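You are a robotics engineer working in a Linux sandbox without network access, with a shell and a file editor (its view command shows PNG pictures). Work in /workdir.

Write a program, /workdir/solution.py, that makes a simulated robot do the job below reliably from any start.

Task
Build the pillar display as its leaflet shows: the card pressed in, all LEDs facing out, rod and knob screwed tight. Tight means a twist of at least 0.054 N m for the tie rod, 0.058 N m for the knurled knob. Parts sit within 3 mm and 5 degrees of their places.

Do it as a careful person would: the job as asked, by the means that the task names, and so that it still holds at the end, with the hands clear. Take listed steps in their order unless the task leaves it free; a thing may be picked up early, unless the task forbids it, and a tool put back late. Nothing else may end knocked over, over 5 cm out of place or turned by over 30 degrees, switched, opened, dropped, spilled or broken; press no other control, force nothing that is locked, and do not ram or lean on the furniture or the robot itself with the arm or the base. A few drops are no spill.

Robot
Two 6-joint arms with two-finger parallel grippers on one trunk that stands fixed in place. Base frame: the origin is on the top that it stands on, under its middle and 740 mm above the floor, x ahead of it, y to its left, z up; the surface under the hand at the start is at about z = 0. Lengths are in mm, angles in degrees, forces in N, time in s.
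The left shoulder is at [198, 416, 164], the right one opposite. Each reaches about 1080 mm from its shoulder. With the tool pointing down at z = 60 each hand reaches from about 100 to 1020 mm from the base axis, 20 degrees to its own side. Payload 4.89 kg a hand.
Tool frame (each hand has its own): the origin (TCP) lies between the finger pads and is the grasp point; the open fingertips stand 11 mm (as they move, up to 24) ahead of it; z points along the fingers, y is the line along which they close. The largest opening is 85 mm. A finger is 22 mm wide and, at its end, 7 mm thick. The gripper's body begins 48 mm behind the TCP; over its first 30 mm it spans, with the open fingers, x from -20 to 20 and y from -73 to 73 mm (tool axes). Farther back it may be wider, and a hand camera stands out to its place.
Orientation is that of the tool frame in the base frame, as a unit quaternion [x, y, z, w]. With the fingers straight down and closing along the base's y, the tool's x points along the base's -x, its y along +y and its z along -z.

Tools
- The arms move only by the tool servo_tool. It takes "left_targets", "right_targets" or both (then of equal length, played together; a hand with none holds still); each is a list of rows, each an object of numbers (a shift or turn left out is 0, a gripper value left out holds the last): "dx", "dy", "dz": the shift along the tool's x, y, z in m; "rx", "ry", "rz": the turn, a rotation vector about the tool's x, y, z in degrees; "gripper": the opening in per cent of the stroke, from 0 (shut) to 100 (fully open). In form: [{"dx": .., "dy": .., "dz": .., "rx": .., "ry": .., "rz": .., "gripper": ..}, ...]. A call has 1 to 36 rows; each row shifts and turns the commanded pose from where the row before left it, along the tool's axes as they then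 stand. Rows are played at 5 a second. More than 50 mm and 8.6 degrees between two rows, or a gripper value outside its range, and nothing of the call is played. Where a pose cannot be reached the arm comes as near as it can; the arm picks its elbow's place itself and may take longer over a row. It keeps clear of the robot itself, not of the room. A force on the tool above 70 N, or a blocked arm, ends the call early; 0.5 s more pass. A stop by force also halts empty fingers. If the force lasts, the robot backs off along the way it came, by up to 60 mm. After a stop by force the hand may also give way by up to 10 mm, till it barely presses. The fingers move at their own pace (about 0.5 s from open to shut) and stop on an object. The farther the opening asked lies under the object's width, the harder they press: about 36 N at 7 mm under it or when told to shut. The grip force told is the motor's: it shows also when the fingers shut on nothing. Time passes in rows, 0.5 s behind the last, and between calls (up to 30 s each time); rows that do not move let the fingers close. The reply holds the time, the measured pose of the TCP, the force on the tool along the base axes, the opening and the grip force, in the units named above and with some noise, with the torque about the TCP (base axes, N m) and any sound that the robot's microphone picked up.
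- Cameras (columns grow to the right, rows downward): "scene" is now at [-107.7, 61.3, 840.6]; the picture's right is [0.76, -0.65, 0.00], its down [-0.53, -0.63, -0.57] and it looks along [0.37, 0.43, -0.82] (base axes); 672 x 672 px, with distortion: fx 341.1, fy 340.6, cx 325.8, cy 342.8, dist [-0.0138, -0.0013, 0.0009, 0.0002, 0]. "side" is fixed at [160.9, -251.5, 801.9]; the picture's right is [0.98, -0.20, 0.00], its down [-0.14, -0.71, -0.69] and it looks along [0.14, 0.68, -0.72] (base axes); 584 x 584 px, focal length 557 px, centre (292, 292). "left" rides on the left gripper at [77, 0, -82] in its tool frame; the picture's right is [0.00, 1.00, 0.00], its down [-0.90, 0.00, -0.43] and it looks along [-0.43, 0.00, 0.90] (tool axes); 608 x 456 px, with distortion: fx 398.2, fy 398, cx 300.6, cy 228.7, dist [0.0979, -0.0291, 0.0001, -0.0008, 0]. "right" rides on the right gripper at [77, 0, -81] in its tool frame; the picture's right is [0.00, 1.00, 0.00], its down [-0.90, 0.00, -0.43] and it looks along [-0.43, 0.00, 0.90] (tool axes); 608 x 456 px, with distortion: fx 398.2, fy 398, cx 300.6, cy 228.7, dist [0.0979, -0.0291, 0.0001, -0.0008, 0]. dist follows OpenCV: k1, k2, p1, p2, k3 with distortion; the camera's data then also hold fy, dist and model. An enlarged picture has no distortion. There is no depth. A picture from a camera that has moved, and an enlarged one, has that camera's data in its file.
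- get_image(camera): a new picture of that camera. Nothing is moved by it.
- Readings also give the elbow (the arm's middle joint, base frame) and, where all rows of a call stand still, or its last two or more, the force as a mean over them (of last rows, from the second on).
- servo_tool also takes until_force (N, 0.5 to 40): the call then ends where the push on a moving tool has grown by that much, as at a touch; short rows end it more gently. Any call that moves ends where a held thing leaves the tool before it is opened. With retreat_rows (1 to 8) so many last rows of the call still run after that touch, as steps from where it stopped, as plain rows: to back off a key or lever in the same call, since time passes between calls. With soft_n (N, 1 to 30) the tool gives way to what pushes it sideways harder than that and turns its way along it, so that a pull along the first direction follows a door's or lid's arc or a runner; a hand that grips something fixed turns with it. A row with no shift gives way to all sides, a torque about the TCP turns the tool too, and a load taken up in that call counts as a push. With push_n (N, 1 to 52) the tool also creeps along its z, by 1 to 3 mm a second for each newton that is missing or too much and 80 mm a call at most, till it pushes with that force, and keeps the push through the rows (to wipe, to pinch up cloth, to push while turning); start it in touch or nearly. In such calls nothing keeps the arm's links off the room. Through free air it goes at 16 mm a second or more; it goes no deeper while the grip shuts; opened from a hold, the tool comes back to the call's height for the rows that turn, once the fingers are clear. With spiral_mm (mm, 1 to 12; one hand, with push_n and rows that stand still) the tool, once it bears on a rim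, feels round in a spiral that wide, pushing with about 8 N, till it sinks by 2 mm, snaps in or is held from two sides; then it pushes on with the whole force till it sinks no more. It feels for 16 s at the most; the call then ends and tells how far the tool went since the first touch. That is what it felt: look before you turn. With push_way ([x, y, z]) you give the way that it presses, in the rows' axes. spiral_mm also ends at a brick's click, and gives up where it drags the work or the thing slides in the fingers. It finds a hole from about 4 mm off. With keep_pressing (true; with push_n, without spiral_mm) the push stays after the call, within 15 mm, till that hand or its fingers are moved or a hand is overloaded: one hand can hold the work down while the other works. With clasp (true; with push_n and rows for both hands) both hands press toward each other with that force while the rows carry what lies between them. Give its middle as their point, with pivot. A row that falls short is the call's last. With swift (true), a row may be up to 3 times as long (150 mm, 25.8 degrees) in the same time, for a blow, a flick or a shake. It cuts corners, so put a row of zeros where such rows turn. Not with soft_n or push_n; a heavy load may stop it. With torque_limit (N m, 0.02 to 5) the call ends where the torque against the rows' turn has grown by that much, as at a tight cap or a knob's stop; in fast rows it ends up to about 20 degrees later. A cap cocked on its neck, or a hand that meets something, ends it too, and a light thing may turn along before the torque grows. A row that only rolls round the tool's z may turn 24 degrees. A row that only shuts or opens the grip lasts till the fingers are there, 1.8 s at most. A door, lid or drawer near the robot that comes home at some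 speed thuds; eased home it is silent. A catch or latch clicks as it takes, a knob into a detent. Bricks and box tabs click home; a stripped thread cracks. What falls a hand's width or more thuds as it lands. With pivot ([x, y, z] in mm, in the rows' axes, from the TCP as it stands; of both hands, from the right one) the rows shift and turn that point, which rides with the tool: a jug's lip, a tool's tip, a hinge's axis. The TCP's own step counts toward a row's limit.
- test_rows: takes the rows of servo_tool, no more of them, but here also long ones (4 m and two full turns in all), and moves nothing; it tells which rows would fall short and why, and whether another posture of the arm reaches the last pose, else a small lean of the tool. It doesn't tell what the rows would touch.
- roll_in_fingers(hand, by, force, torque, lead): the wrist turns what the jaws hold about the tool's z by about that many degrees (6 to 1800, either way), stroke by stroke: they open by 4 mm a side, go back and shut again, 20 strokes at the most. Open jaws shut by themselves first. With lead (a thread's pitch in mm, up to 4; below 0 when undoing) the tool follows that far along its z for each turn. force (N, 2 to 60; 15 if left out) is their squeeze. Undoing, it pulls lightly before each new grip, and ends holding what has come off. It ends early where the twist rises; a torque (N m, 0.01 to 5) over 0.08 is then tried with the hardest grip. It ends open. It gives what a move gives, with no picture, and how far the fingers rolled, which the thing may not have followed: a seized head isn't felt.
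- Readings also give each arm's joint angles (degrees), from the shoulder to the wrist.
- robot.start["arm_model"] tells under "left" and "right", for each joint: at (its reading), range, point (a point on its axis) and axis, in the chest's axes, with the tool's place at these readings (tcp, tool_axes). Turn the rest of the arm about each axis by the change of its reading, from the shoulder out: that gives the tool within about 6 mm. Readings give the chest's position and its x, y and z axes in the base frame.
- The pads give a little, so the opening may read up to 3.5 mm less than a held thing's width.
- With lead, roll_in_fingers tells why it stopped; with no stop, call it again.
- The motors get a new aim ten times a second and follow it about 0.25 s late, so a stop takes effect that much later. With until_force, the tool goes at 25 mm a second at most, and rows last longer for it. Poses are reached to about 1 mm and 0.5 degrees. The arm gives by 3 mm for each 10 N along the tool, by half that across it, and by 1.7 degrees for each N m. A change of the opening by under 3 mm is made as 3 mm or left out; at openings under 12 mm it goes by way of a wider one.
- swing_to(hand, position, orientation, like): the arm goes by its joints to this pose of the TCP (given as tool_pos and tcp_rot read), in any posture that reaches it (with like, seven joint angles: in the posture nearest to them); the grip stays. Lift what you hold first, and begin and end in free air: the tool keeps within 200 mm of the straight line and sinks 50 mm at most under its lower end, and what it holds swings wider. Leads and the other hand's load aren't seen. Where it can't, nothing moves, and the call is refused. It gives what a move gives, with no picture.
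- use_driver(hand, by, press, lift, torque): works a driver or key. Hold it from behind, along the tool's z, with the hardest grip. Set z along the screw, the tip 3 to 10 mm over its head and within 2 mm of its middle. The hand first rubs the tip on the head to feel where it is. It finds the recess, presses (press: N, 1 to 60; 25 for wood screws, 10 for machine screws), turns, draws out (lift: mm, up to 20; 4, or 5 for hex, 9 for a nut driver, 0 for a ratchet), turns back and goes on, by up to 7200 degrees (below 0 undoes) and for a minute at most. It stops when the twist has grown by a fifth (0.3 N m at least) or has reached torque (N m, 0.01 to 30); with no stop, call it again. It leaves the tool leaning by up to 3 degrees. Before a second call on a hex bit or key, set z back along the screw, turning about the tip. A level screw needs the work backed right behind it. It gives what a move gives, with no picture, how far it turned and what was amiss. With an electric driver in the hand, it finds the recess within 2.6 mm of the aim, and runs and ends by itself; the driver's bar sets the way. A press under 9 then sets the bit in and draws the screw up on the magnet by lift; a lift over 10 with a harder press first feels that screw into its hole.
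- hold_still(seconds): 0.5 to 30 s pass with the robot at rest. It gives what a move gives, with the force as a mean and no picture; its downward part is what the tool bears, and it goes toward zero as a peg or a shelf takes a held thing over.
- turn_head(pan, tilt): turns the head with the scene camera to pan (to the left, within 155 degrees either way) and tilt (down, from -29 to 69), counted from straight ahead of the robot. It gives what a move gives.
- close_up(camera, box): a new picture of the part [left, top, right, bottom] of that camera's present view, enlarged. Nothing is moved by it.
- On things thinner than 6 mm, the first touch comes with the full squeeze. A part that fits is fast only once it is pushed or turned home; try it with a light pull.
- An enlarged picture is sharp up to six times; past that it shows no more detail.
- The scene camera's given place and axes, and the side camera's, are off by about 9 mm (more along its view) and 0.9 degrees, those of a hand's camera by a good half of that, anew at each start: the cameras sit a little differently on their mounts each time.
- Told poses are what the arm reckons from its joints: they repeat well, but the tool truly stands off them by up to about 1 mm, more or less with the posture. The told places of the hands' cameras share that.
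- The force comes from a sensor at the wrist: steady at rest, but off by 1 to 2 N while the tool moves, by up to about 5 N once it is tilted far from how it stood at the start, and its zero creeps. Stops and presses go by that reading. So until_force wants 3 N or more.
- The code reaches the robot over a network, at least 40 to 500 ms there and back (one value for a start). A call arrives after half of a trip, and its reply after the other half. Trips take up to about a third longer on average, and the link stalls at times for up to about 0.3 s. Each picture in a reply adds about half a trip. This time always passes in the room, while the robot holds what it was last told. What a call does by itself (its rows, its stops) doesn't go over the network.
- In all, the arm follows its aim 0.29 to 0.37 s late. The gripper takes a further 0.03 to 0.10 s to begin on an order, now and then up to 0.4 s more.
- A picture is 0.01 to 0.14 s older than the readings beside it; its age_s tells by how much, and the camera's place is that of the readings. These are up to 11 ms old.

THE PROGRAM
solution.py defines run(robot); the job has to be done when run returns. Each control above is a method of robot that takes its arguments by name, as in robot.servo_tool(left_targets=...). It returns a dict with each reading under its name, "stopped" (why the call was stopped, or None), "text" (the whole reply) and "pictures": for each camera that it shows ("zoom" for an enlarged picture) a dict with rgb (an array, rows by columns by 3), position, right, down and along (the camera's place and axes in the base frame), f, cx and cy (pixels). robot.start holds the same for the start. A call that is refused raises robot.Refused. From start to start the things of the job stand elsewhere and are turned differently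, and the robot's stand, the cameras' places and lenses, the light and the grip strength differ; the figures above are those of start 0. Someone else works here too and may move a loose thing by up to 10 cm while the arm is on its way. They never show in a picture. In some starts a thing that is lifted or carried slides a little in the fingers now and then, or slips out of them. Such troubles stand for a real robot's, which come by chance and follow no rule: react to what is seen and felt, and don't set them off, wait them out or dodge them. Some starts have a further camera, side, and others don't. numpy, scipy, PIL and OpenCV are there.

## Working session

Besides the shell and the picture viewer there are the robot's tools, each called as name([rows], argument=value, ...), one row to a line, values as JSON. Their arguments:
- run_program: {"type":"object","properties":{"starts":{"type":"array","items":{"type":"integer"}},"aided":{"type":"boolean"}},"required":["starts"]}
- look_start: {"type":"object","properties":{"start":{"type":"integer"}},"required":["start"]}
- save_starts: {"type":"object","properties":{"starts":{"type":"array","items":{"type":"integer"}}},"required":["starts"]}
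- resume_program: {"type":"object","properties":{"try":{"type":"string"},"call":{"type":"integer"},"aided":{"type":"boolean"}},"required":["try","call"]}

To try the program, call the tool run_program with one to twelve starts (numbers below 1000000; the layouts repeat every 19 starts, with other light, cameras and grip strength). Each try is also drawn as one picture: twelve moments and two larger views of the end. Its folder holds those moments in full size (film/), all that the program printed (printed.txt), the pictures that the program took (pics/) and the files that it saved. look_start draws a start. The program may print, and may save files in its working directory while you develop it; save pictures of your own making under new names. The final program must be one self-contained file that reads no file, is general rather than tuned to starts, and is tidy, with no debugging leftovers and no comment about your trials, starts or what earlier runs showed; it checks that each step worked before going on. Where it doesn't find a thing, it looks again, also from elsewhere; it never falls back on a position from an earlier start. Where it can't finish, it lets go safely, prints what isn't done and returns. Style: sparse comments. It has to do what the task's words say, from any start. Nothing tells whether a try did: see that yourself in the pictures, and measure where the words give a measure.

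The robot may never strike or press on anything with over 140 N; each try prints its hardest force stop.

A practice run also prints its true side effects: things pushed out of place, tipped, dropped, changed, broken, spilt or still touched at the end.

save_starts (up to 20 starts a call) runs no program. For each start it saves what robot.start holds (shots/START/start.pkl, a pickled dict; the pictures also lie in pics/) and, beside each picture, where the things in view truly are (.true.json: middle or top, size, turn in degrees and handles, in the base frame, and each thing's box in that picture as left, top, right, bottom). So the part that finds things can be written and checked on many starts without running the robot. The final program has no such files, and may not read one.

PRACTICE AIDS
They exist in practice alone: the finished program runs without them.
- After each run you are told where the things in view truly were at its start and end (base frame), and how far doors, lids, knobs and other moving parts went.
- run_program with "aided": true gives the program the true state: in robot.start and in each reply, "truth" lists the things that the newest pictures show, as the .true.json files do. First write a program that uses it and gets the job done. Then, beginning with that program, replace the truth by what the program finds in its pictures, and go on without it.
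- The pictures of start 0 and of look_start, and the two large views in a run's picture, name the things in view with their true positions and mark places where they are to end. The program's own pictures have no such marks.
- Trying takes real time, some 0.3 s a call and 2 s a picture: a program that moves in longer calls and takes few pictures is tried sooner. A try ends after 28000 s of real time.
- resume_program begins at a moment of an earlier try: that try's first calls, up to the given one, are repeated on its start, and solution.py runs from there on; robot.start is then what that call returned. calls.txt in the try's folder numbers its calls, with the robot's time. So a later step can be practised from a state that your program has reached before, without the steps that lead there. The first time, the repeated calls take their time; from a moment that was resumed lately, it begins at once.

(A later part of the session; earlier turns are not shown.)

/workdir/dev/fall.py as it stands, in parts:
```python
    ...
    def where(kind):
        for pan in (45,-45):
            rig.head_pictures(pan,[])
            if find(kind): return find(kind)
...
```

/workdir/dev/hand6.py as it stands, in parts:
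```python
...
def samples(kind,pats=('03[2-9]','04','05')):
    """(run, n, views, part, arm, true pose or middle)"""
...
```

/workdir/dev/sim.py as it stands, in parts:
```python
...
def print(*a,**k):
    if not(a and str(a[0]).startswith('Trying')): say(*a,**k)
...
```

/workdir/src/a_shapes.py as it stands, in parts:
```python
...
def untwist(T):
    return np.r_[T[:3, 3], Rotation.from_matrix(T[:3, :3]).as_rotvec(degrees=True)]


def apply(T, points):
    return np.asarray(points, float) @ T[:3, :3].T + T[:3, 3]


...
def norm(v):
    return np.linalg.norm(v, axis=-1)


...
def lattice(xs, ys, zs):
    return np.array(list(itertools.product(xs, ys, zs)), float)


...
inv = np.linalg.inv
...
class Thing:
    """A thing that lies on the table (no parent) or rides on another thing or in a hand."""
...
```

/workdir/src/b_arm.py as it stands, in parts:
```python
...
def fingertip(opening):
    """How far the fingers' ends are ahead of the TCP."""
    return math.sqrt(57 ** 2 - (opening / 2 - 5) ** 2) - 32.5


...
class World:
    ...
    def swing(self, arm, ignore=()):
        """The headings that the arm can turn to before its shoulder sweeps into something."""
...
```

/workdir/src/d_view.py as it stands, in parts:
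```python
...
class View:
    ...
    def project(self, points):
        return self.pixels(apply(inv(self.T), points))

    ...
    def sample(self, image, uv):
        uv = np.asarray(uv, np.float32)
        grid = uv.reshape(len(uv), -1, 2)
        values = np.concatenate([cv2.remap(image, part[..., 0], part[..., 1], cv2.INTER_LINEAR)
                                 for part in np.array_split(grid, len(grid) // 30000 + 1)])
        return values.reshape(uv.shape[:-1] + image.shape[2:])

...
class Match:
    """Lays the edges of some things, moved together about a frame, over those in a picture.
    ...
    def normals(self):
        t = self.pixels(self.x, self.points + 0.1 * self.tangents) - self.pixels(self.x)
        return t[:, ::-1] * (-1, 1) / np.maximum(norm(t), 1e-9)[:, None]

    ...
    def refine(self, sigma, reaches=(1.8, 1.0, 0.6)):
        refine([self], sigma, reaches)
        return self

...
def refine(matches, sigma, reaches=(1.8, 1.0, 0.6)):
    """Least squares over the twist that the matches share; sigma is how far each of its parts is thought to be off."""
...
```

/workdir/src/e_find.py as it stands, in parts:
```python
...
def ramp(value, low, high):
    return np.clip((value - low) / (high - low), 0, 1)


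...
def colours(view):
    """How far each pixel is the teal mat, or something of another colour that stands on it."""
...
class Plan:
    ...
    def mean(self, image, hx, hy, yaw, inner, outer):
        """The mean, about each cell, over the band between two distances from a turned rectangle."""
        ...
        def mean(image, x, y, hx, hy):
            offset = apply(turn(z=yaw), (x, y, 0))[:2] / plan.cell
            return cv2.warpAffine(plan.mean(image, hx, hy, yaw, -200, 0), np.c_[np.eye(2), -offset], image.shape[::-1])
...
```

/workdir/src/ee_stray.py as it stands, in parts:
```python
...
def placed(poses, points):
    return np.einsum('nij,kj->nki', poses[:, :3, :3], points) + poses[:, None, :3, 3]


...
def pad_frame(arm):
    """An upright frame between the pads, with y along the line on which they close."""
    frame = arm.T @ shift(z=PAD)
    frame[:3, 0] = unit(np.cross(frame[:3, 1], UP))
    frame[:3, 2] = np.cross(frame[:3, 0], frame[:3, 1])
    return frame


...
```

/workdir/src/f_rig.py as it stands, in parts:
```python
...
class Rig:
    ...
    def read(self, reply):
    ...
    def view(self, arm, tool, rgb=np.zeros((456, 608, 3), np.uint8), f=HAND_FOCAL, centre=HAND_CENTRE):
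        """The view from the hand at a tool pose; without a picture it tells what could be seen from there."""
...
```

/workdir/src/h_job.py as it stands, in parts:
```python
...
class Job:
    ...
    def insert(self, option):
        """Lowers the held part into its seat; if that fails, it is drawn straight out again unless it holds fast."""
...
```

View /tmp/a.png

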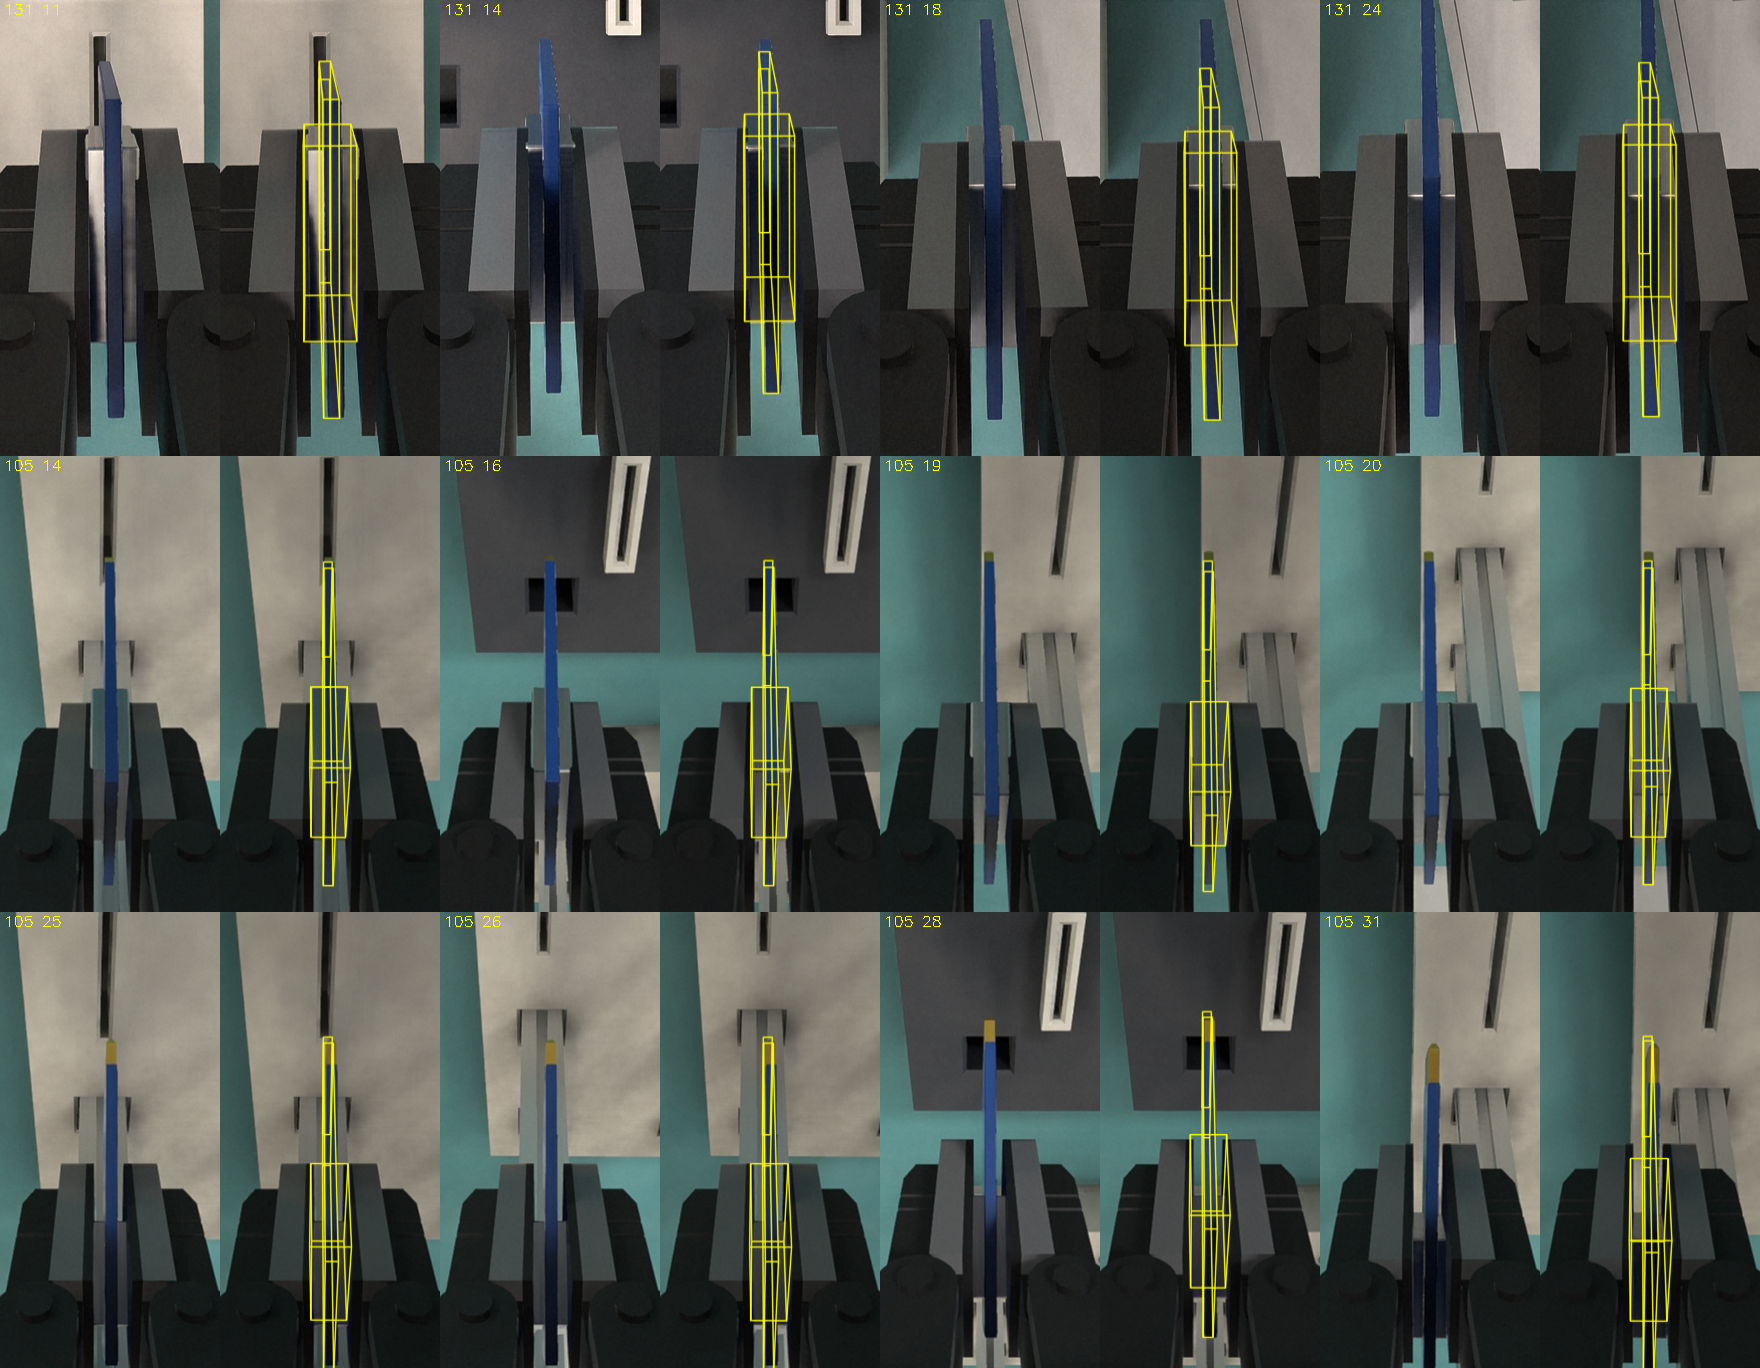

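```bash
cd /workdir; export OMP_NUM_THREADS=1 OPENBLAS_NUM_THREADS=1; cp -r src /tmp/src_054; cat > /tmp/c2.py <<'E'
import sys; sys.path.insert(0,'/workdir/dev')
from hand6 import *
S=[]
for run,n,views,part,arm,T,true,aided in samples('card'):
    d=untwist(inv(part.T)@T)
    e=(true-apply(T,part.shape.bounds.mean(0)))@T[:3,:3]
    if arm.opening<30 and (max(abs(d[0]),abs(d[2]))>1.2 or np.abs(e).max()>1.5): print(run,n,len(views),aided,d[[0,2,4]],e,arm.opening,arm.gripped)
    S.append(arm.opening<30)
print(len(S),sum(S))
E
python3 /tmp/c2.py; ls runs | grep -c . ; du -sh runs; df -h /workdir | tail -1
```

```text
034_start45 10 1 True [  0.08 -12.98  -0.19] [-1.4 -0.3  0.6] 7.2 6.8
034_start47 20 1 True [ -2.07 -14.83   1.88] [ 0.2 -0.3 -0.1] 6.7 6.8
034_start51 17 1 True [  0.61 -13.08   0.09] [ 1.4 -1.5  0.9] 7.3 6.8
034_start52 18 1 True [-3.73 -9.35  3.85] [-0.4 -0.1  0.2] 7.1 6.8
034_start52 22 1 True [  4.09 -14.14  -3.14] [0.1 0.1 1.3] 7.1 6.8
034_start52 26 1 True [-6.21 -7.44  6.11] [-0.   0.2 -0.4] 7.1 6.8
035_start44 14 1 True [  1.05 -12.62  -1.05] [ 0.  -0.3 -1. ] 7.1 7.1
035_start44 15 2 True [  1.07 -12.53  -1.04] [ 0.6 -0.3 -0.4] 6.8 7.1
035_start48 15 1 True [ 0.39 -2.39 -0.26] [ 1.3  0.2 -0.2] 6.8 6.8
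035_start48 16 2 True [ 1.27 -1.91 -1.69] [ 1.   0.1 -0.6] 6.8 6.8
036_start55 12 1 True [ 1.07 -0.1  -1.27] [-1.8 -0.4  0.9] 6.9 7.1
036_start56 10 1 True [-1.57  1.01  1.97] [-0.3 -0.8 -0.6] 6.8 6.8
037_start56 16 1 True [-1.63  0.67  1.81] [-0.2 -0.7 -0.1] 7.2 6.8
037_start56 19 1 True [ 0.33  0.29 -0.49] [ 1.5  0.3 -0.5] 7.2 7.2
038_start58 15 1 True [ 0.34 -0.25 -0.24] [2.5 0.  0.6] 6.9 6.9
038_start58 17 1 True [ 0.64  0.62 -0.75] [ 1.9  0.6 -0.3] 6.9 6.9
038_start71 20 1 True [ 0.01 -4.48  0.03] [-1.3  0.4  5.3] 6.8 6.8
038_start71 21 2 True [-0.04 -4.65  0.08] [-1.8  0.3  4.6] 6.8 6.8
038_start71 23 1 True [-1.82  1.16  2.13] [-0.7  0.   0.4] 6.8 6.8
038_start71 24 2 True [-1.67  2.9   1.7 ] [-0.9  0.4 -1.5] 6.8 6.8
038_start73 12 1 True [ 0.2   0.34 -0.09] [ 1.6 -0.5 -0.4] 6.6 6.6
038_start73 14 1 True [ 0.15 -0.05 -0.  ] [ 1.6 -0.2  0.1] 7.3 6.6
039_start73 12 1 True [ 0.28  0.4  -0.22] [ 1.6  0.1 -0. ] 6.6 7.3
040_start58 15 1 True [ 0.38 -0.17 -0.46] [1.9 0.2 0.8] 7.3 7.3
040_start71 51 1 True [-1.15 -2.47  1.51] [-0.4 -0.3 -0.5] 6.8 6.8
040_start71 52 2 True [-0.99 -2.47  1.38] [-0.4 -0.3 -0.9] 6.8 6.8
040_start73 17 1 True [ 0.38  0.03 -0.26] [ 2.1 -0.1 -0.2] 6.6 6.6
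040_start81 18 1 True [-2.64 -3.54  3.56] [0.6 0.2 0.5] 6.8 7.1
040_start81 19 2 True [-2.45 -3.59  3.41] [ 0.1  0.1 -0.3] 6.8 7.1
045_start58 10 1 True [  2.17 -10.88  -2.08] [-0.1 -0.6 -1. ] 6.9 7.3
045_start58 11 2 True [  2.12 -10.84  -2.09] [-0.4  0.2 -0.6] 6.9 7.3
050_start105 19 1 False [ 3.71  2.61 -5.34] [0. 0. 0.] 6.9 6.9
050_start105 25 1 False [-1.79  5.14  2.51] [0. 0. 0.] 7.3 7.3
050_start105 26 2 False [-1.73  5.29  2.62] [0. 0. 0.] 6.9 7.3
050_start105 31 1 False [-2.44  5.43  3.72] [0. 0. 0.] 7.3 6.9
050_start105 32 2 False [ 1.08  3.44 -1.45] [0. 0. 0.] 7.3 6.9
050_start105 37 1 False [ 1.17  6.07 -1.36] [0. 0. 0.] 6.9 7.3
050_start105 38 2 False [ 1.    6.27 -1.08] [0. 0. 0.] 6.9 7.3
050_start105 40 1 False [ 1.14  4.38 -1.94] [0. 0. 0.] 6.9 6.9
050_start105 41 2 False [ 1.14  4.38 -1.94] [0. 0. 0.] 6.9 6.9
050_start105 44 1 False [-1.8  -1.29  2.78] [0. 0. 0.] 7.3 6.9
050_start105 45 2 False [-0.47 -2.12  0.53] [0. 0. 0.] 7.3 6.9
052_start116 10 1 False [-1.22  1.05  1.42] [0. 0. 0.] 6.8 6.8
052_start116 13 1 False [-1.43  0.6   1.56] [0. 0. 0.] 6.8 6.8
052_start120 16 1 False [ 1.4  -0.62 -2.07] [0. 0. 0.] 7.1 7.1
052_start120 20 1 False [ 1.36  1.05 -1.84] [0. 0. 0.] 6.9 7.1
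052_start120 21 2 False [ 1.24  0.89 -1.94] [0. 0. 0.] 6.9 7.1
054_start131 13 1 False [-0.36 -6.88  0.47] [0. 0. 0.] 6.9 7.2
054_start131 14 2 False [-1.24 -6.35  1.24] [0. 0. 0.] 6.9 7.2
054_start131 17 1 False [ 1.04  1.33 -1.09] [0. 0. 0.] 6.9 6.9
054_start131 33 1 False [ 0.35 -3.87 -0.41] [0. 0. 0.] 6.9 6.9
054_start131 34 2 False [ 0.46 -3.89 -0.56] [0. 0. 0.] 6.9 6.9
054_start131 49 1 False [ 0.36 -1.73 -0.08] [0. 0. 0.] 7.2 7.2
054_start131 50 2 False [ 0.33 -1.46  0.06] [0. 0. 0.] 7.2 7.2
220 189
126
15G	runs
/dev/vda        252G   17G   65G  21% /
```

```bash
cd /workdir; export OMP_NUM_THREADS=1 OPENBLAS_NUM_THREADS=1; sed -n 1,92p src/a_shapes.py | grep -n "^def \|^UP\|^DOWN" ; cat > /tmp/new_h.py <<'E'
def steps_explained(view, part, poses):
    """For each pose, how well the corners of a part seen edge-on account for the steps along its layers."""
    rows, score = np.arange(3, len(view.rgb) - 3, 0.5), 0
    for (low, high), weight in zip(part.shape.boxes, (0.2, 0.1, 0.1) if part.kind == 'module' else (0.3, 0, 0.1)):
        depths = (0.1, 0.9) if part.kind == 'card' and high[1] > 2 else (0.3, 0.5, 0.7)
        corners = [lattice((low[0], high[0]), (low[1] + d * (high - low)[1],), (high[2], low[2])) for d in depths]
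        at = view.project(placed(np.r_[poses, part.T[None]], np.mean(corners, 0)))[..., 1]
        first, last = at.min(1, keepdims=True), at.max(1, keepdims=True)
        shown = (at == first) | (at == last) | (True, False, True, False)
        lines = [view.project(apply(part.T, points))[shown[-1]] for points in corners]
        uv = np.array([np.c_[np.interp(rows, *line[line[:, 1].argsort()].T[::-1]), rows] for line in lines])
        colour = np.log(view.sample(view.smooth, uv).mean(0) + 15)
        step = np.pad(ramp(norm(colour[8:] - colour[:-8]), 0.1, 0.6), 4)
        near = np.interp(at, rows, cv2.dilate(step[None], np.ones((1, 21)))[0], 0, 0)
        k = np.clip(np.round(2 * (np.sort(np.where(shown, at, first), 1) - 3)), 0, len(rows) - 1).astype(int)
        peaks = np.maximum.accumulate(np.triu(np.tile(step, (len(rows), 1))), 1)
        plain = peaks[np.minimum(k[:, :-1] + 24, len(rows) - 1), np.maximum(k[:, 1:] - 24, 0)].max(1)
        score += weight * ((near * shown).sum(1) - 1.3 * plain)
        if part.kind == 'card' and weight == 0.3:
            blue = np.cumsum(view.sample(colours(view)['blue'], uv).mean(0))
            outside = blue[np.maximum(k[:, 0] - 4, 0)] + blue[-1] - blue[np.minimum(k[:, -1] + 4, len(rows) - 1)]
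            score -= np.minimum(outside / 60, 0.6)
    return score[:-1]


def swings(frame, grid):
    """Motions between the pads, each given as shifts along x and z and a swing."""
    poses = np.tile(np.eye(4), (len(grid), 1, 1))
    poses[:, :3, :3] = Rotation.from_euler('y', grid[:, 2:], degrees=True).as_matrix()
    poses[:, (0, 2), 3] = grid[:, :2]
    return frame @ poses @ inv(frame)
E
cat > /tmp/c3.py <<'E'
import sys; sys.path.insert(0,'/workdir/dev')
from hand6 import *
exec(open('/tmp/new_h.py').read())
ims=[]
want={('131',11),('131',14),('131',18),('131',24),('131',34),('105',16),('105',20),('105',26),('105',28),('105',32),('105',38),('105',45)}
for run,n,views,part,arm,T,true,aided in samples('card',('054_start131','050_start105')):
    if (run[-3:],n) not in want: continue
    t0=time.time()
    frame=pad_frame(arm)
    for v in views: v.told=views[-1].told
    grid=lattice(np.arange(-6,6.1,1),np.arange(-18,12,0.75),np.arange(-45,45.1,1.0))
    poses=swings(frame,grid)@part.T
    sc=np.mean([steps_explained(v,part,poses) for v in views],0)
    pr=0.01*(grid[:,0]/(0.7+0.12*np.abs(grid[:,2])))**2+0.001*np.abs(grid[:,2])+0.002*np.abs(grid[:,1])
    k=(sc-pr).argmax(); z=np.abs(grid).sum(1).argmin()
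    print(run,n,grid[k],f'{sc[k]:.2f} zero {sc[z]:.2f} {time.time()-t0:.1f}s')
    v=views[-1]
    im=lines(v,apply(poses[k],part.shape.edges),s=1)
    w=im.shape[1]; im=im[:, w//2-110:w//2+110]
    raw=np.clip(v.rgb*1.5,0,255).astype(np.uint8)[:, w//2-110:w//2+110]
    cv2.putText(raw,f'{run[-3:]} {n}',(3,14),0,0.5,(255,255,0))
    ims.append(cv2.resize(np.hstack([raw,im]),(440,456)))
while len(ims)%4: ims.append(ims[0]*0)
Image.fromarray(np.vstack([np.hstack(ims[i:i+4]) for i in range(0,len(ims),4)][:3])).save('/tmp/a.png')
E
python3 /tmp/c3.py; grep -n "def colours" -B2 src/e_find.py
```

```text
16:UP = np.array([0.0, 0.0, 1.0])
25:def shift(x=0.0, y=0.0, z=0.0):
31:def turn(x=0.0, y=0.0, z=0.0):
37:def flat(x, y, yaw, z=0.0):
41:def twist(v):
45:def untwist(T):
49:def apply(T, points):
53:def yaw_of(T):
57:def norm(v):
61:def unit(v):
65:def lattice(xs, ys, zs):
69:def raised(T, height):
73:def gap(A, B):
79:def blend(A, B, f):
85:DOWN = turn(y=180)
90:def box(hx, hy, z0, z1, x=0.0, y=0.0):
054_start131 11 [ 2.  -1.5 -7. ] 1.08 zero 0.88 0.2s
054_start131 14 [ -3.   9. -25.] 0.54 zero -1.00 0.4s
054_start131 18 [ 3.  0. 17.] 0.64 zero -0.46 0.4s
054_start131 24 [ 3.    0.75 25.  ] 0.47 zero -0.51 0.2s
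054_start131 34 [ 3.  -4.5 30. ] 0.60 zero -1.05 0.4s
050_start105 16 [-2.    0.75  2.  ] 1.01 zero 0.86 0.2s
050_start105 20 [-1.    2.25  9.  ] 0.83 zero 0.08 0.5s
050_start105 26 [ 6.    8.25 22.  ] 1.03 zero -0.97 0.4s
050_start105 28 [ 4.   4.5 24. ] 1.02 zero 0.41 0.2s
050_start105 32 [  4.   6. -17.] 0.47 zero -0.97 0.4s
050_start105 38 [  1.     5.25 -32.  ] 0.25 zero -0.91 0.4s
050_start105 45 [ -6.   3. -45.] 0.56 zero -0.29 0.4s
16-
17-@lru_cache(8)
18:def colours(view):
```

View /tmp/a.png

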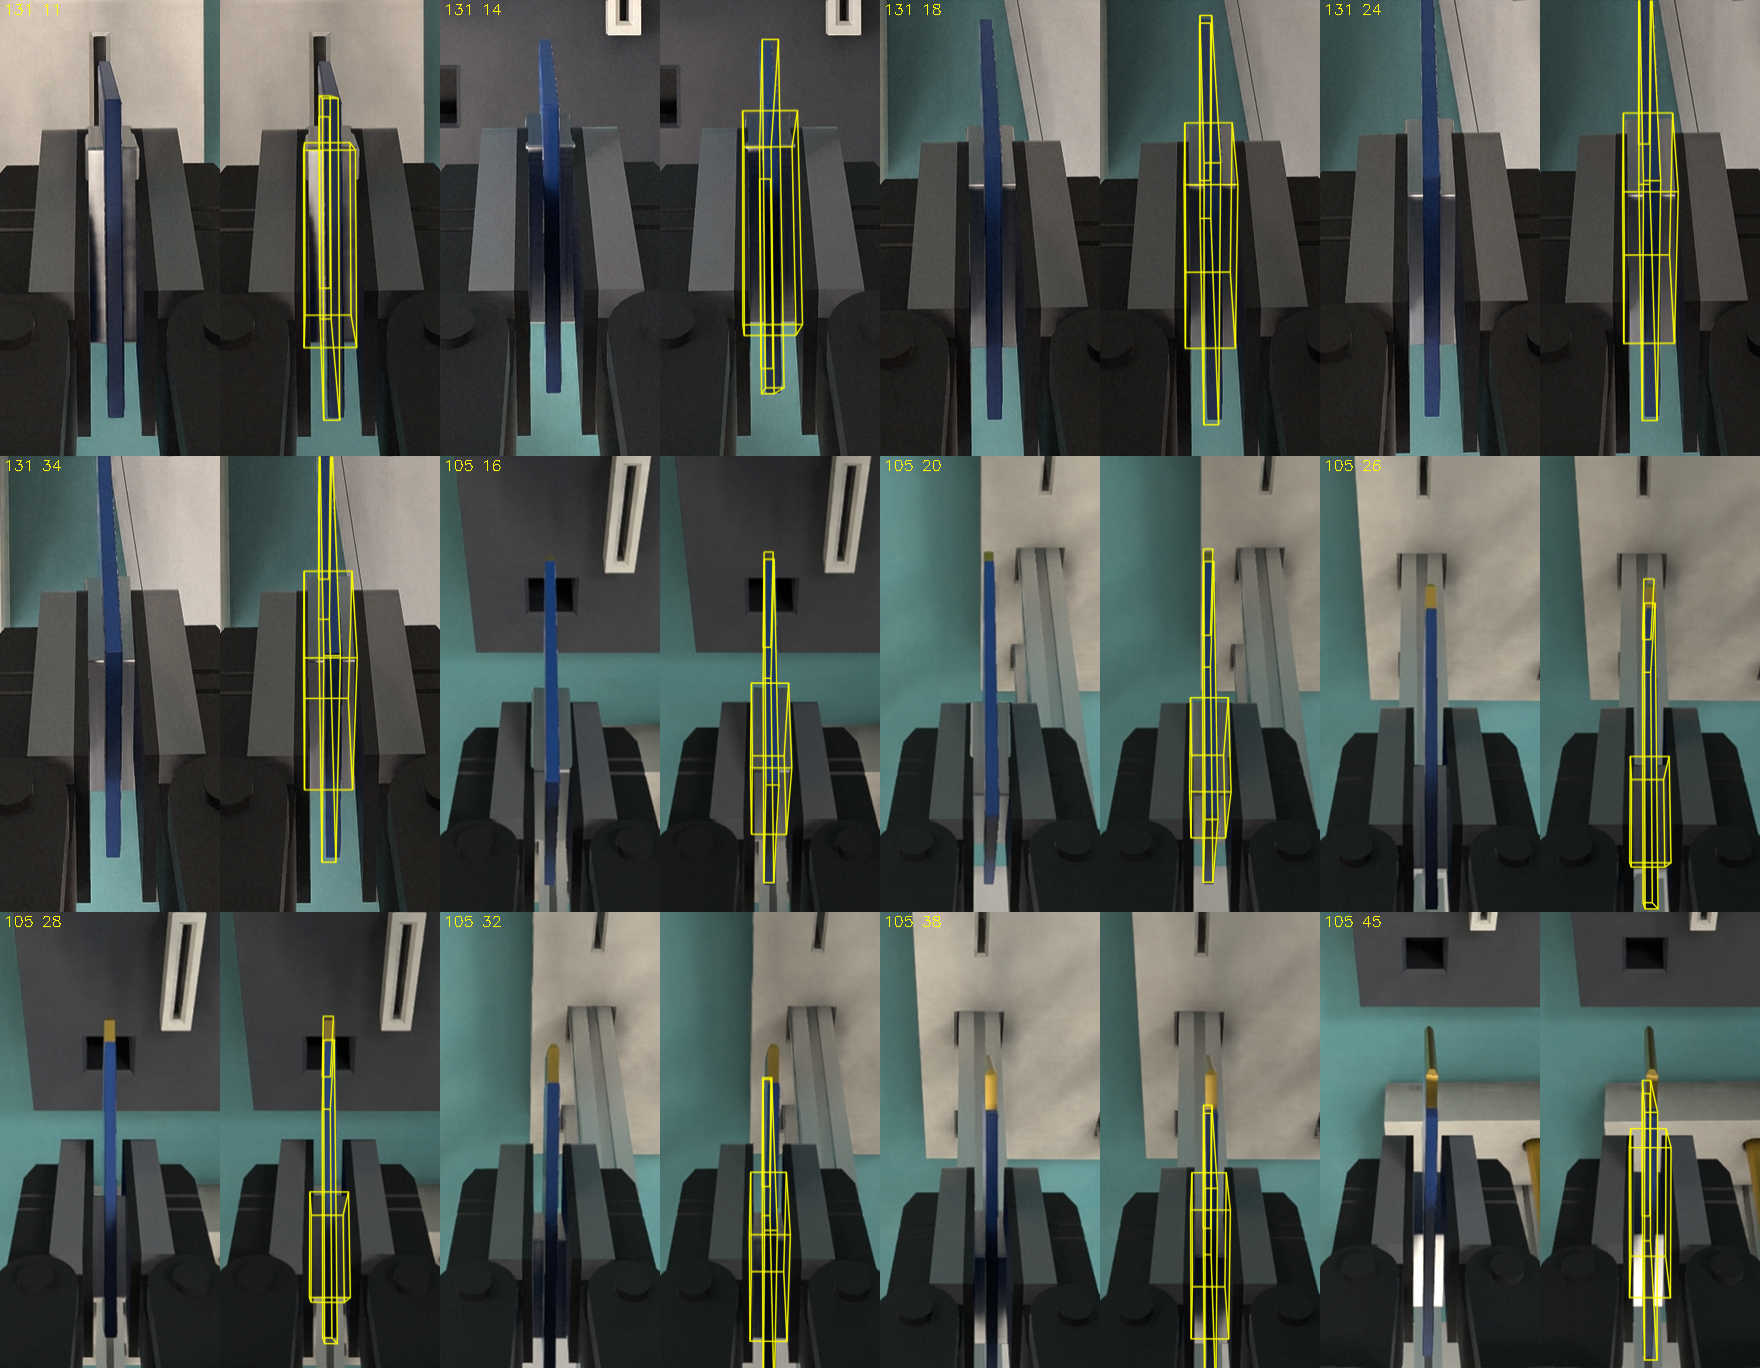

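```bash
cd /workdir; export OMP_NUM_THREADS=1 OPENBLAS_NUM_THREADS=1; grep -n "def seating" -A32 src/c_plan.py; grep -n "def table_seats" -A8 src/c_plan.py; grep -n "def grasps" -A48 src/c_plan.py;  grep -v " spot \| cal \| orient " runs/054_start131/log.txt | awk '$1>=203 && $1<=262 || $1>=760 && $1<=1010' | cut -c1-150 | grep -v "over card\|touch card"
```

```text
120:    def seating(self, part, arm, grasp, parent, seats, extra=0.0):
121-        """The best of the seats for a part in this grasp, or None."""
122-        frame, stroke = np.eye(4) if parent is None else parent.T, stroke_of(part, parent)
123-        G = inv(part.local) if part.parent is arm else grasp.G
124-        strokes = [[raised(frame @ S @ G, h) for h in rises(stroke + HOVER)] for S in seats]
125-        if part.shape.rounds and parent and parent.kind == 'base':
126-            strokes = [poses + [frame @ S @ turn(z=-a) @ G for a in FIRST_TURN] for poses, S in zip(strokes, seats)]
127-        costs = extra + self.rate(arm, strokes, grasp.width + LOOSE, [part])
128-        if costs.min() < np.inf:
129-            under, load = [part, parent] + (self.world.on(parent) if parent else []), part_balls(part.shape, inv(G))
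130-            costs += crowding(self.world.room(arm, [s[2] for s in strokes], grasp.width, under, load))
131-        if costs.min() < np.inf:
132-            return Option(costs.min(), part, arm, grasp, parent, seats[costs.argmin()])
133-
134-    def picks(self, part, *sets):
135-        """The ways to take a part by any of these sets of grasps, as (cost, arm, grasp), the cheapest first."""
136-        found, top = [], stroke_of(part, part.parent) + part.sunk + HOVER
137-        sets = [[g for g in choices if abs((part.T @ g.G)[2, 1]) < 0.7] for choices in sets]
138-        for arm, choices in itertools.product(self.world.arms, filter(None, sets)):
139-            def rate(heights, opening):
140-                return self.rate(arm, [[part.drawn(g.G, h) for h in heights] for g in choices], opening, [part])
141-            opening = min(choices[0].width + SPARE, 85)
142-            costs = rate(rises(top), opening)
143-            choices, costs = [g for g, c in zip(choices, costs) if c < np.inf], costs[costs < np.inf]
144-            if choices and part.astray:
145-                costs += rate([1], choices[0].width)
146-            if choices and part.parent is None:
147-                costs += 8 * np.isinf(rate((85, 110, 140), opening))
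148-            found += [(c + g.cost + 4 * (not arm.calibrated), arm, g) for c, g in zip(costs, choices) if c < np.inf]
149-        return sorted(found, key=lambda pick: pick[0])
150-
151-    def all_picks(self, part):
152-        sets = [grasps(part.kind, False)] if part.upright else []
64:def table_seats(spots, rests):
65-    return [flat(*spot, a) @ rest for spot in spots for a in range(0, 360, 45) for rest in rests]
66-
67-
68-def stroke_of(part, parent):
69-    """How far a part is lowered into its place on a parent, or on the table."""
70-    return 0 if parent is None else STROKE[part.kind] if parent.kind == 'base' else 24
71-
72-
24:def grasps(kind, to_seat=True):
25-    halves, quarters, eighths = (0, 180), range(0, 360, 90), range(0, 360, 45)
26-    if kind == 'card':
27-        return [Grasp(a, t, h, 7, math.copysign(s, t), (h - 46) / 4 + s / 3) for a in halves
28-                for t in (0, 8, -8, 16, -16, 22, -22, 32, -32) for h in (46, 52) for s in (0, 9)]
29-    if kind == 'rod':
30-        return [Grasp(a, 0, 108, 12) for a in eighths]
31-    if kind == 'post':
32-        return [Grasp(a, t, 121, 15) for a in quarters for t in (0, 15, -15, 28, -28, 42)]
33-    if kind == 'module':
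34-        return [Grasp(a, t, 106, 13, math.copysign(s, t), 3 * (t > 0), 0.5) for a in halves
35-                for t in (-16, -22, 22, -32, 32, -42, 42) for s in (4, 10)]
36-    if kind == 'cap':
37-        return [Grasp(a, t, above(13.5, t), 34) for a in quarters for t in (0, 14, -14, 28, -28, 42, -42)]
38-    if kind == 'knob':
39-        return [Grasp(a, t, above(2, t), 28) for a in eighths for t in ((0,) if to_seat else (0, 20, -20, 38, -38))]
40-    return [Grasp(a, t, above(35.5, t), 9, y=17) for a in halves for t in (0, 15, -15, 30, -30, 42)]
41-
42-
43-def slanted_grasps(kind, across):
44-    """Grasps for a part that lies or leans, closing along its y or, if across, along its x.
45-
46-    The fingers come slantwise over its top end and may have to stop short of what it lies on.
47-    """
48-    width, half, heights = {
49-        'card': ((7, 20, (48, 40)), (40, 3.5, (44, 36, 24))), 'rod': ((12, 6, (108, 90, 70, 45)),) * 2,
50-        'post': ((15, 7.5, (121, 100, 80, 60, 35)),) * 2, 'module': ((13, 33, (104, 85)), (66, 6.5, (100, 80, 60, 40))),
51-        'cap': ((34, 17, (30,)),) * 2, 'knob': ((28, 14, (19, 9, -2)),) * 2}[kind][across]
52-    found, tilts = [], (25, 35, 45, 55, 65, 78, 90, 115, 135, 155)
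53-    for yaw, tilt, (rank, height) in itertools.product((0, 180), tilts, enumerate(heights)):
54-        cos, sin = np.abs(turn(z=tilt)[:2, 0])
55-        short = (fingertip(width) - PAD) * sin + 11 * cos - half + 0.6
56-        over = SHAPES[kind].height - height if tilt < 90 else height
57-        if over * cos > 55 and over * sin < 45:
58-            continue
59-        for aside, s in itertools.product({max(short, 0, half - 14), max(0, half - 14), max(short, half - 3)}, (1, -1)):
60-            found.append(Grasp(yaw + 90 * across, s * tilt, height, width, s * aside, 3 * rank + aside / 2))
61-    return found
62-
63-
64-def table_seats(spots, rests):
65-    return [flat(*spot, a) @ rest for spot in spots for a in range(0, 360, 45) for rest in rests]
66-
67-
68-def stroke_of(part, parent):
69-    """How far a part is lowered into its place on a parent, or on the table."""
70-    return 0 if parent is None else STROKE[part.kind] if parent.kind == 'base' else 24
71-
72-
207 card 15 4.8 None [ 0.1 -0.1 -0.7]
210 pull -0.54 1.46
218 card 15 3.7 None [ 0.  -0.5 -0.8]
219 card 24 2.3 None [ 0.4 -2.1  0.5]
222 pull 0.31 0.76
225 trouble the card has slid in the fingers
231 look holder 0.90 n=72 s=0.95 [ 0.48  0.08 -0.25  0.    0.    0.25] #16
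231 hand card 1 [ 1.04 -0.01  1.33 -0.   -1.09 -0.  ]  n=86 s=0.00 [0. 0. 0. 0. 0. 0.] #17
234 hand card 2 [ 0.86 -0.01  1.06 -0.   -0.7   0.  ]  n=86 s=0.00 [0. 0. 0. 0. 0. 0.] #18
242 there holder n=22 s=0.85 [-0.24  0.31  0.41 -0.02 -0.08  0.02] #19
765 there holder n=22 s=0.81 [-0.79  0.21 -0.16  0.01 -0.04 -0.03] #35
858 trouble the card does not go in
861 look holder 0.90 n=72 s=0.95 [-0.19  0.49 -0.15  0.    0.    0.08] #36
861 hand card 1 [-0.4 -0.  -0.1  0.   0.5  0. ]  n=89 s=0.00 [0. 0. 0. 0. 0. 0.] #37
869 there holder n=22 s=0.81 [-0.68  0.17  0.37 -0.02 -0.07  0.05] #38
916 seated card  n=132 s=0.60 [ 1.55 -0.36  0.37 -0.03  0.05  0.36] #39
929 follow base 0.77 [ 0.72 -2.16 -0.54  0.    0.    0.11]
929 follow rack 0.90 [ 2.01  0.78  0.21  0.    0.   -0.1 ]
929 follow knob 0.64 [11.01  9.97  0.    0.    0.    0.  ]
929 far card [472. 191.] 0.44 0.43 0.43 #40
955 near card 0.45  #41
955 found card None True 0 [474.19 212.55  26.31  50.59  43.99 -87.52] 
955 choose card right 12.0 base [ 0. 17. 36.] 7 25
993 eye right 5 [ 1.48 -3.69 -0.11 -0.38  0.28  0.05 -0.65  3.6  -0.15 -0.13] 0.19
993 eye right 5 [ 1.47 -3.55 -0.29 -0.36  0.28  0.05  0.   -0.03 -0.26  0.  ] 0.19
993 eye right 5 [ 1.46 -3.54 -0.31 -0.36  0.28  0.05 -0.   -0.   -0.26 -0.01] 0.19
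1004 pin2 card 0.39 [ 0.08  0.17  0.18 -0.2  -0.64  0.8 ]  n=136 s=0.84 [-0.52  0.22 -0.63  0.    0.    0.  ] #47
1010 seize card False 7.2 [0.34 0.38 0.25 0.15 0.12 0.16] [-0.13  1.65  2.98]
```

```bash
cd /workdir; export OMP_NUM_THREADS=1 OPENBLAS_NUM_THREADS=1; cat > /tmp/new_h.py <<'E'
def steps_explained(view, part, poses):
    """For each pose, how well the corners of a part seen edge-on account for the steps along its layers."""
    rows, score, card = np.arange(3, len(view.rgb) - 3, 0.5), 0, part.kind == 'card'
    for (low, high), weight in zip(part.shape.boxes[::1 + card], (0.2, 0.1, 0.1)):
        depths = (0.12, 0.88) if card and high[1] > 2 else (0.3, 0.5, 0.7)
        corners = [lattice((low[0], high[0]), (low[1] + d * (high - low)[1],), (high[2], low[2])) for d in depths]
        at = view.project(placed(np.r_[poses, part.T[None]], np.mean(corners, 0)))[..., 1]
        first, last = at.min(1, keepdims=True), at.max(1, keepdims=True)
        shown = (at == first) | (at == last) | (True, False, True, False)
        lines = [view.project(apply(part.T, points))[shown[-1]] for points in corners]
        uv = np.array([np.c_[np.interp(rows, *line[line[:, 1].argsort()].T[::-1]), rows] for line in lines])
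        colour = np.log(view.sample(view.smooth, uv).mean(0) + 15)
        step = np.pad(ramp(norm(colour[8:] - colour[:-8]), 0.1, 0.6), 4)
        near = np.interp(at, rows, cv2.dilate(step[None], np.ones((1, 21)))[0], 0, 0)
        marks = np.searchsorted(rows, np.sort(np.where(shown, at, first), 1))
        greatest = np.maximum.accumulate(np.triu(np.tile(step, (len(rows), 1))), 1)
        plain = greatest[np.minimum(marks[:, :-1] + 24, len(rows) - 1), np.maximum(marks[:, 1:] - 24, 0)].max(1)
        score += weight * ((near * shown).sum(1) - 1.3 * plain)
        if card and high[1] < 2:
            blue = np.cumsum(view.sample(colours(view)['blue'], uv).mean(0))
            within = np.interp(last + 2, rows, blue) - np.interp(first - 2, rows, blue)
            score -= np.minimum((blue[-1] - within[:, 0]) / 60, 0.6)
    return score[:-1]


def swings(frame, moves):
    """The motions for moves between the pads, each given as shifts along x and z and a swing."""
    motions = np.tile(np.eye(4), (len(moves), 1, 1))
    motions[:, :3, :3] = Rotation.from_euler('y', moves[:, 2:], degrees=True).as_matrix()
    motions[:, (0, 2), 3] = moves[:, :2]
    return frame @ motions @ inv(frame)


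def unlikeliness(moves, arm, firm):
    aside, slide, swing = np.abs(moves.T)
    odd = 0.02 * swing ** 2 / (2 + slide + arm.slid) + 0.02 * (aside / (1 + 0.1 * swing)) ** 2
    return 0.08 * np.log1p(odd / 0.08) + firm * (0.002 * slide - 0.03 * (slide < 1.1) * (swing < 0.7))


def hanging(views, part, arm, show=False):
    """The pose of a held part that best fits the pictures, if it may have slid down and swung between the pads."""
    before, frame = part.T, pad_frame(arm)
    tips = apply(arm.T, lattice((-11, 11), (0,), (fingertip(arm.opening),)))
    least, most = -5, part.corners()[:, 2].max() - tips[:, 2].min()
    if part.kind == 'rod':
        least, most = (most - 36, most) if arm.opening < 9 else (least, most - 33)
    firm, found = abs(arm.opening - arm.gripped) < 0.8, []
    edge_on = part.kind in ('card', 'module') and arm.opening < 30
    tall = part.shape.height > 100 or edge_on  # else a swing does not show
    for view in views:
        view.told = views[-1].told
    anchors = [(0, -slide, 0) for slide in np.arange(least, max(most, 1) + 2, 6.0)]
    if edge_on:
        moves = lattice(range(-6, 7), np.arange(-most, 10, 0.75), range(-45, 46))
        score = np.mean([steps_explained(view, part, swings(frame, moves) @ before) for view in views], 0)
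        score -= unlikeliness(moves, arm, firm)
        for _ in range(6):
            anchors.append(moves[score.argmax()])
            score[(np.abs(moves - anchors[-1]) < (1.5, 3, 8)).all(1)] = -np.inf
    grid = lattice((0,), np.arange(-3, 3, 0.5), 0.4 * np.arange(-25 * tall, 25 * tall + 1))
    for anchor in np.array(anchors):
        ghost = Thing(part.kind, swings(frame, anchor[None])[0] @ before)
        matches = [m for m in (Match(view, [ghost], frame) for view in views) if len(m.points) >= 5]
        if firm and (part.kind != 'module' or anchor[1] > -8):
            refine(matches, (0, 1, 0, 0.7, 0, 1), (1.2, 0.6))
        else:
            refine(matches, (0, 1, 0, 2, 0, 2), (2.5, 1.2, 0.6))
        poses, score = swings(frame, anchor + grid) @ before, -unlikeliness(anchor + grid, arm, firm)
        for m in matches:
            shifted = Thing(part.kind, m.change @ ghost.T)
            uv = m.view.project(placed(m.change @ poses, apply(inv(ghost.T) @ frame, m.points)))
            strength, crossing = m.view.strength(uv, m.normals(), 1.25), np.abs(m.tangents[:, 1]) > 0.7
            fit = strength[:, crossing].sum(1) / (crossing.sum() + 3) + 0.7 * strength[:, ~crossing].mean(1)
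            score += (fit + (steps_explained(m.view, shifted, m.change @ poses) if edge_on else 0)) / len(matches)
        found += [(score.max(), poses[score.argmax()])] if matches else []
        if show: print('   ',anchor,(anchor+grid)[score.argmax()],f'{score.max():.2f}')
    ghost = Thing(part.kind, max(found, key=lambda f: f[0], default=(0, before))[1])
    matches = [Match(view, [ghost], frame, along=frame[:3, 1]) for view in views]
    refine(matches, (0.4 * tall, 0, 1, 0, 0.5 * tall, 0), (1.2, 0.6))
    return matches[-1].change @ ghost.T
E
cat > /tmp/c4.py <<'E'
import sys; sys.path.insert(0,'/workdir/dev')
from hand6 import *
exec(open('/tmp/new_h.py').read())
ims=[]
kind=sys.argv[1]
want={(w.split(':')[0],int(w.split(':')[1])) for w in sys.argv[2:]}
for run,n,views,part,arm,T,true,aided in samples(kind,sorted({w[0] for w in want})):
    if not any(run.startswith(r) and n==k for r,k in want): continue
    t0=time.time(); arm.slid=0
    got=hanging(views,part,arm,len(want)<5); f=pad_frame(arm)
    print(run,n,untwist(inv(f)@got@inv(part.T)@f)[[0,2,4]],'logged',untwist(inv(f)@T@inv(part.T)@f)[[0,2,4]],f'{time.time()-t0:.1f}s', (true-apply(got,part.shape.bounds.mean(0)))@got[:3,:3] if aided else '')
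    v=views[-1]
    im=lines(v,apply(got,part.shape.edges),s=1)
    w=im.shape[1]; im=im[:, w//2-110:w//2+110]
    raw=np.clip(v.rgb*1.5,0,255).astype(np.uint8)[:, w//2-110:w//2+110]
    cv2.putText(raw,f'{run[-3:]} {n}',(3,14),0,0.5,(255,255,0))
    ims.append(cv2.resize(np.hstack([raw,im]),(440,456)))
while len(ims)%4: ims.append(ims[0]*0)
Image.fromarray(np.vstack([np.hstack(ims[i:i+4]) for i in range(0,len(ims),4)][:3])).save('/tmp/a.png')
E
python3 /tmp/c4.py card 054_start131:11 054_start131:14 054_start131:18 050_start105:20
```

```text
    [0. 5. 0.] [0.  2.  8.8] 1.24
    [ 0. -1.  0.] [0.  1.5 8.8] 1.23
    [ 0. -7.  0.] [ 0.  -4.5 -5.2] 0.20
    [  0. -13.   0.] [  0.  -11.5 -10. ] 0.21
    [  0. -19.   0.] [  0.  -16.5  -1.2] -0.26
    [  0. -25.   0.] [  0.  -22.5   0. ] -0.53
    [  0. -31.   0.] [  0.  -34.    5.2] -0.45
    [-3.    3.56  8.  ] [-3.    4.06  6.8 ] 1.33
    [-1.    2.81  8.  ] [-1.    2.31  8.4 ] 1.37
    [-5.    5.06  8.  ] [-5.    4.06  8.  ] 1.21
    [1.   1.31 9.  ] [1.   1.31 8.2 ] 1.19
    [-4.    2.06 43.  ] [-4.    2.06 42.2 ] 0.94
    [-2.    1.31 44.  ] [-2.    1.31 42.8 ] 0.90
050_start105 20 [-0.59  2.7   9.18] logged [ 0.25 -0.16  0.7 ] 1.6s 
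    [0. 5. 0.] [ 0.   2.  -0.4] 1.53
    [ 0. -1.  0.] [0. 1. 0.] 1.75
    [ 0. -7.  0.] [ 0.  -4.5  1.2] 0.45
    [  0. -13.   0.] [  0. -13.   6.] 0.16
    [  0. -19.   0.] [  0.  -18.5   5.6] 0.20
    [  0. -25.   0.] [  0.  -22.5   5.2] -0.02
    [  0. -31.   0.] [  0.  -32.5  -5.2] -0.13
    [ 3.   -4.55 -6.  ] [ 3.   -4.05 -6.8 ] 1.47
    [0.  0.7 0. ] [0.  0.7 0. ] 1.72
    [ 2.   -1.55 -7.  ] [ 2.   -2.05 -6.6 ] 1.56
    [-1.    4.45 -1.  ] [-1.    2.95 -0.2 ] 1.37
    [ 1.   -3.05  1.  ] [ 1.   -1.55  0.2 ] 1.55
    [ 4.   -7.55 -6.  ] [ 4.   -6.55 -5.6 ] 1.22
054_start131 11 [ 0.06  0.61 -0.1 ] logged [ 0.05  0.61 -0.1 ] 0.8s 
    [0. 5. 0.] [0.  3.  6.4] 0.23
    [ 0. -1.  0.] [ 0.  -4.   5.6] 0.56
    [ 0. -7.  0.] [ 0.  -7.5  5.6] 1.12
    [  0. -13.   0.] [  0.  -10.5   9.6] 0.43
    [  0. -19.   0.] [  0.  -18.    4.4] -0.16
    [  0. -25.   0.] [  0.  -28.    3.2] -0.19
    [  0. -31.   0.] [  0.  -28.5   3.2] -0.20
    [ 0.   -6.07  6.  ] [ 0.   -7.57  6.  ] 1.09
    [  1.   -10.57   7.  ] [  1.   -10.07   7.  ] 1.13
    [  2.   -13.57   8.  ] [  2.   -12.57   8.  ] 1.04
    [ -3.     9.68 -25.  ] [ -3.     9.68 -24.6 ] 0.81
    [-2.   -3.07 12.  ] [-2.   -3.07 12.  ] 0.73
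    [-1.   -6.07 14.  ] [-1.   -5.07  9.2 ] 0.84
054_start131 14 [ 0.88 -9.83  6.63] logged [-0.32 -6.36  1.24] 1.5s 
    [0. 5. 0.] [ 0.  3. 10.] 0.57
    [ 0. -1.  0.] [ 0.   1.5 10. ] 0.40
    [ 0. -7.  0.] [ 0.  -9.5 10. ] -0.07
    [  0. -13.   0.] [  0.  -10.5  10. ] -0.08
    [  0. -19.   0.] [  0.  -22.    9.2] -0.02
    [  0. -25.   0.] [  0.  -22.5   9.2] -0.01
    [ 4.   -3.99 17.  ] [ 4.   -2.99 17.4 ] 1.06
    [ 3.   -0.99 16.  ] [ 3.   -1.49 15.6 ] 1.02
    [ 2.    2.01 16.  ] [ 2.    1.51 14.8 ] 0.78
    [ 5.   -6.99 18.  ] [ 5.   -4.99 18.8 ] 1.05
    [-2.    8.01  9.  ] [-2.    7.01  9.  ] 0.72
    [-1.    5.01 10.  ] [-1.    5.51 10.4 ] 0.73
054_start131 18 [ 3.99 -3.29 17.27] logged [ 0.23  1.06 -0.7 ] 1.4s 
```

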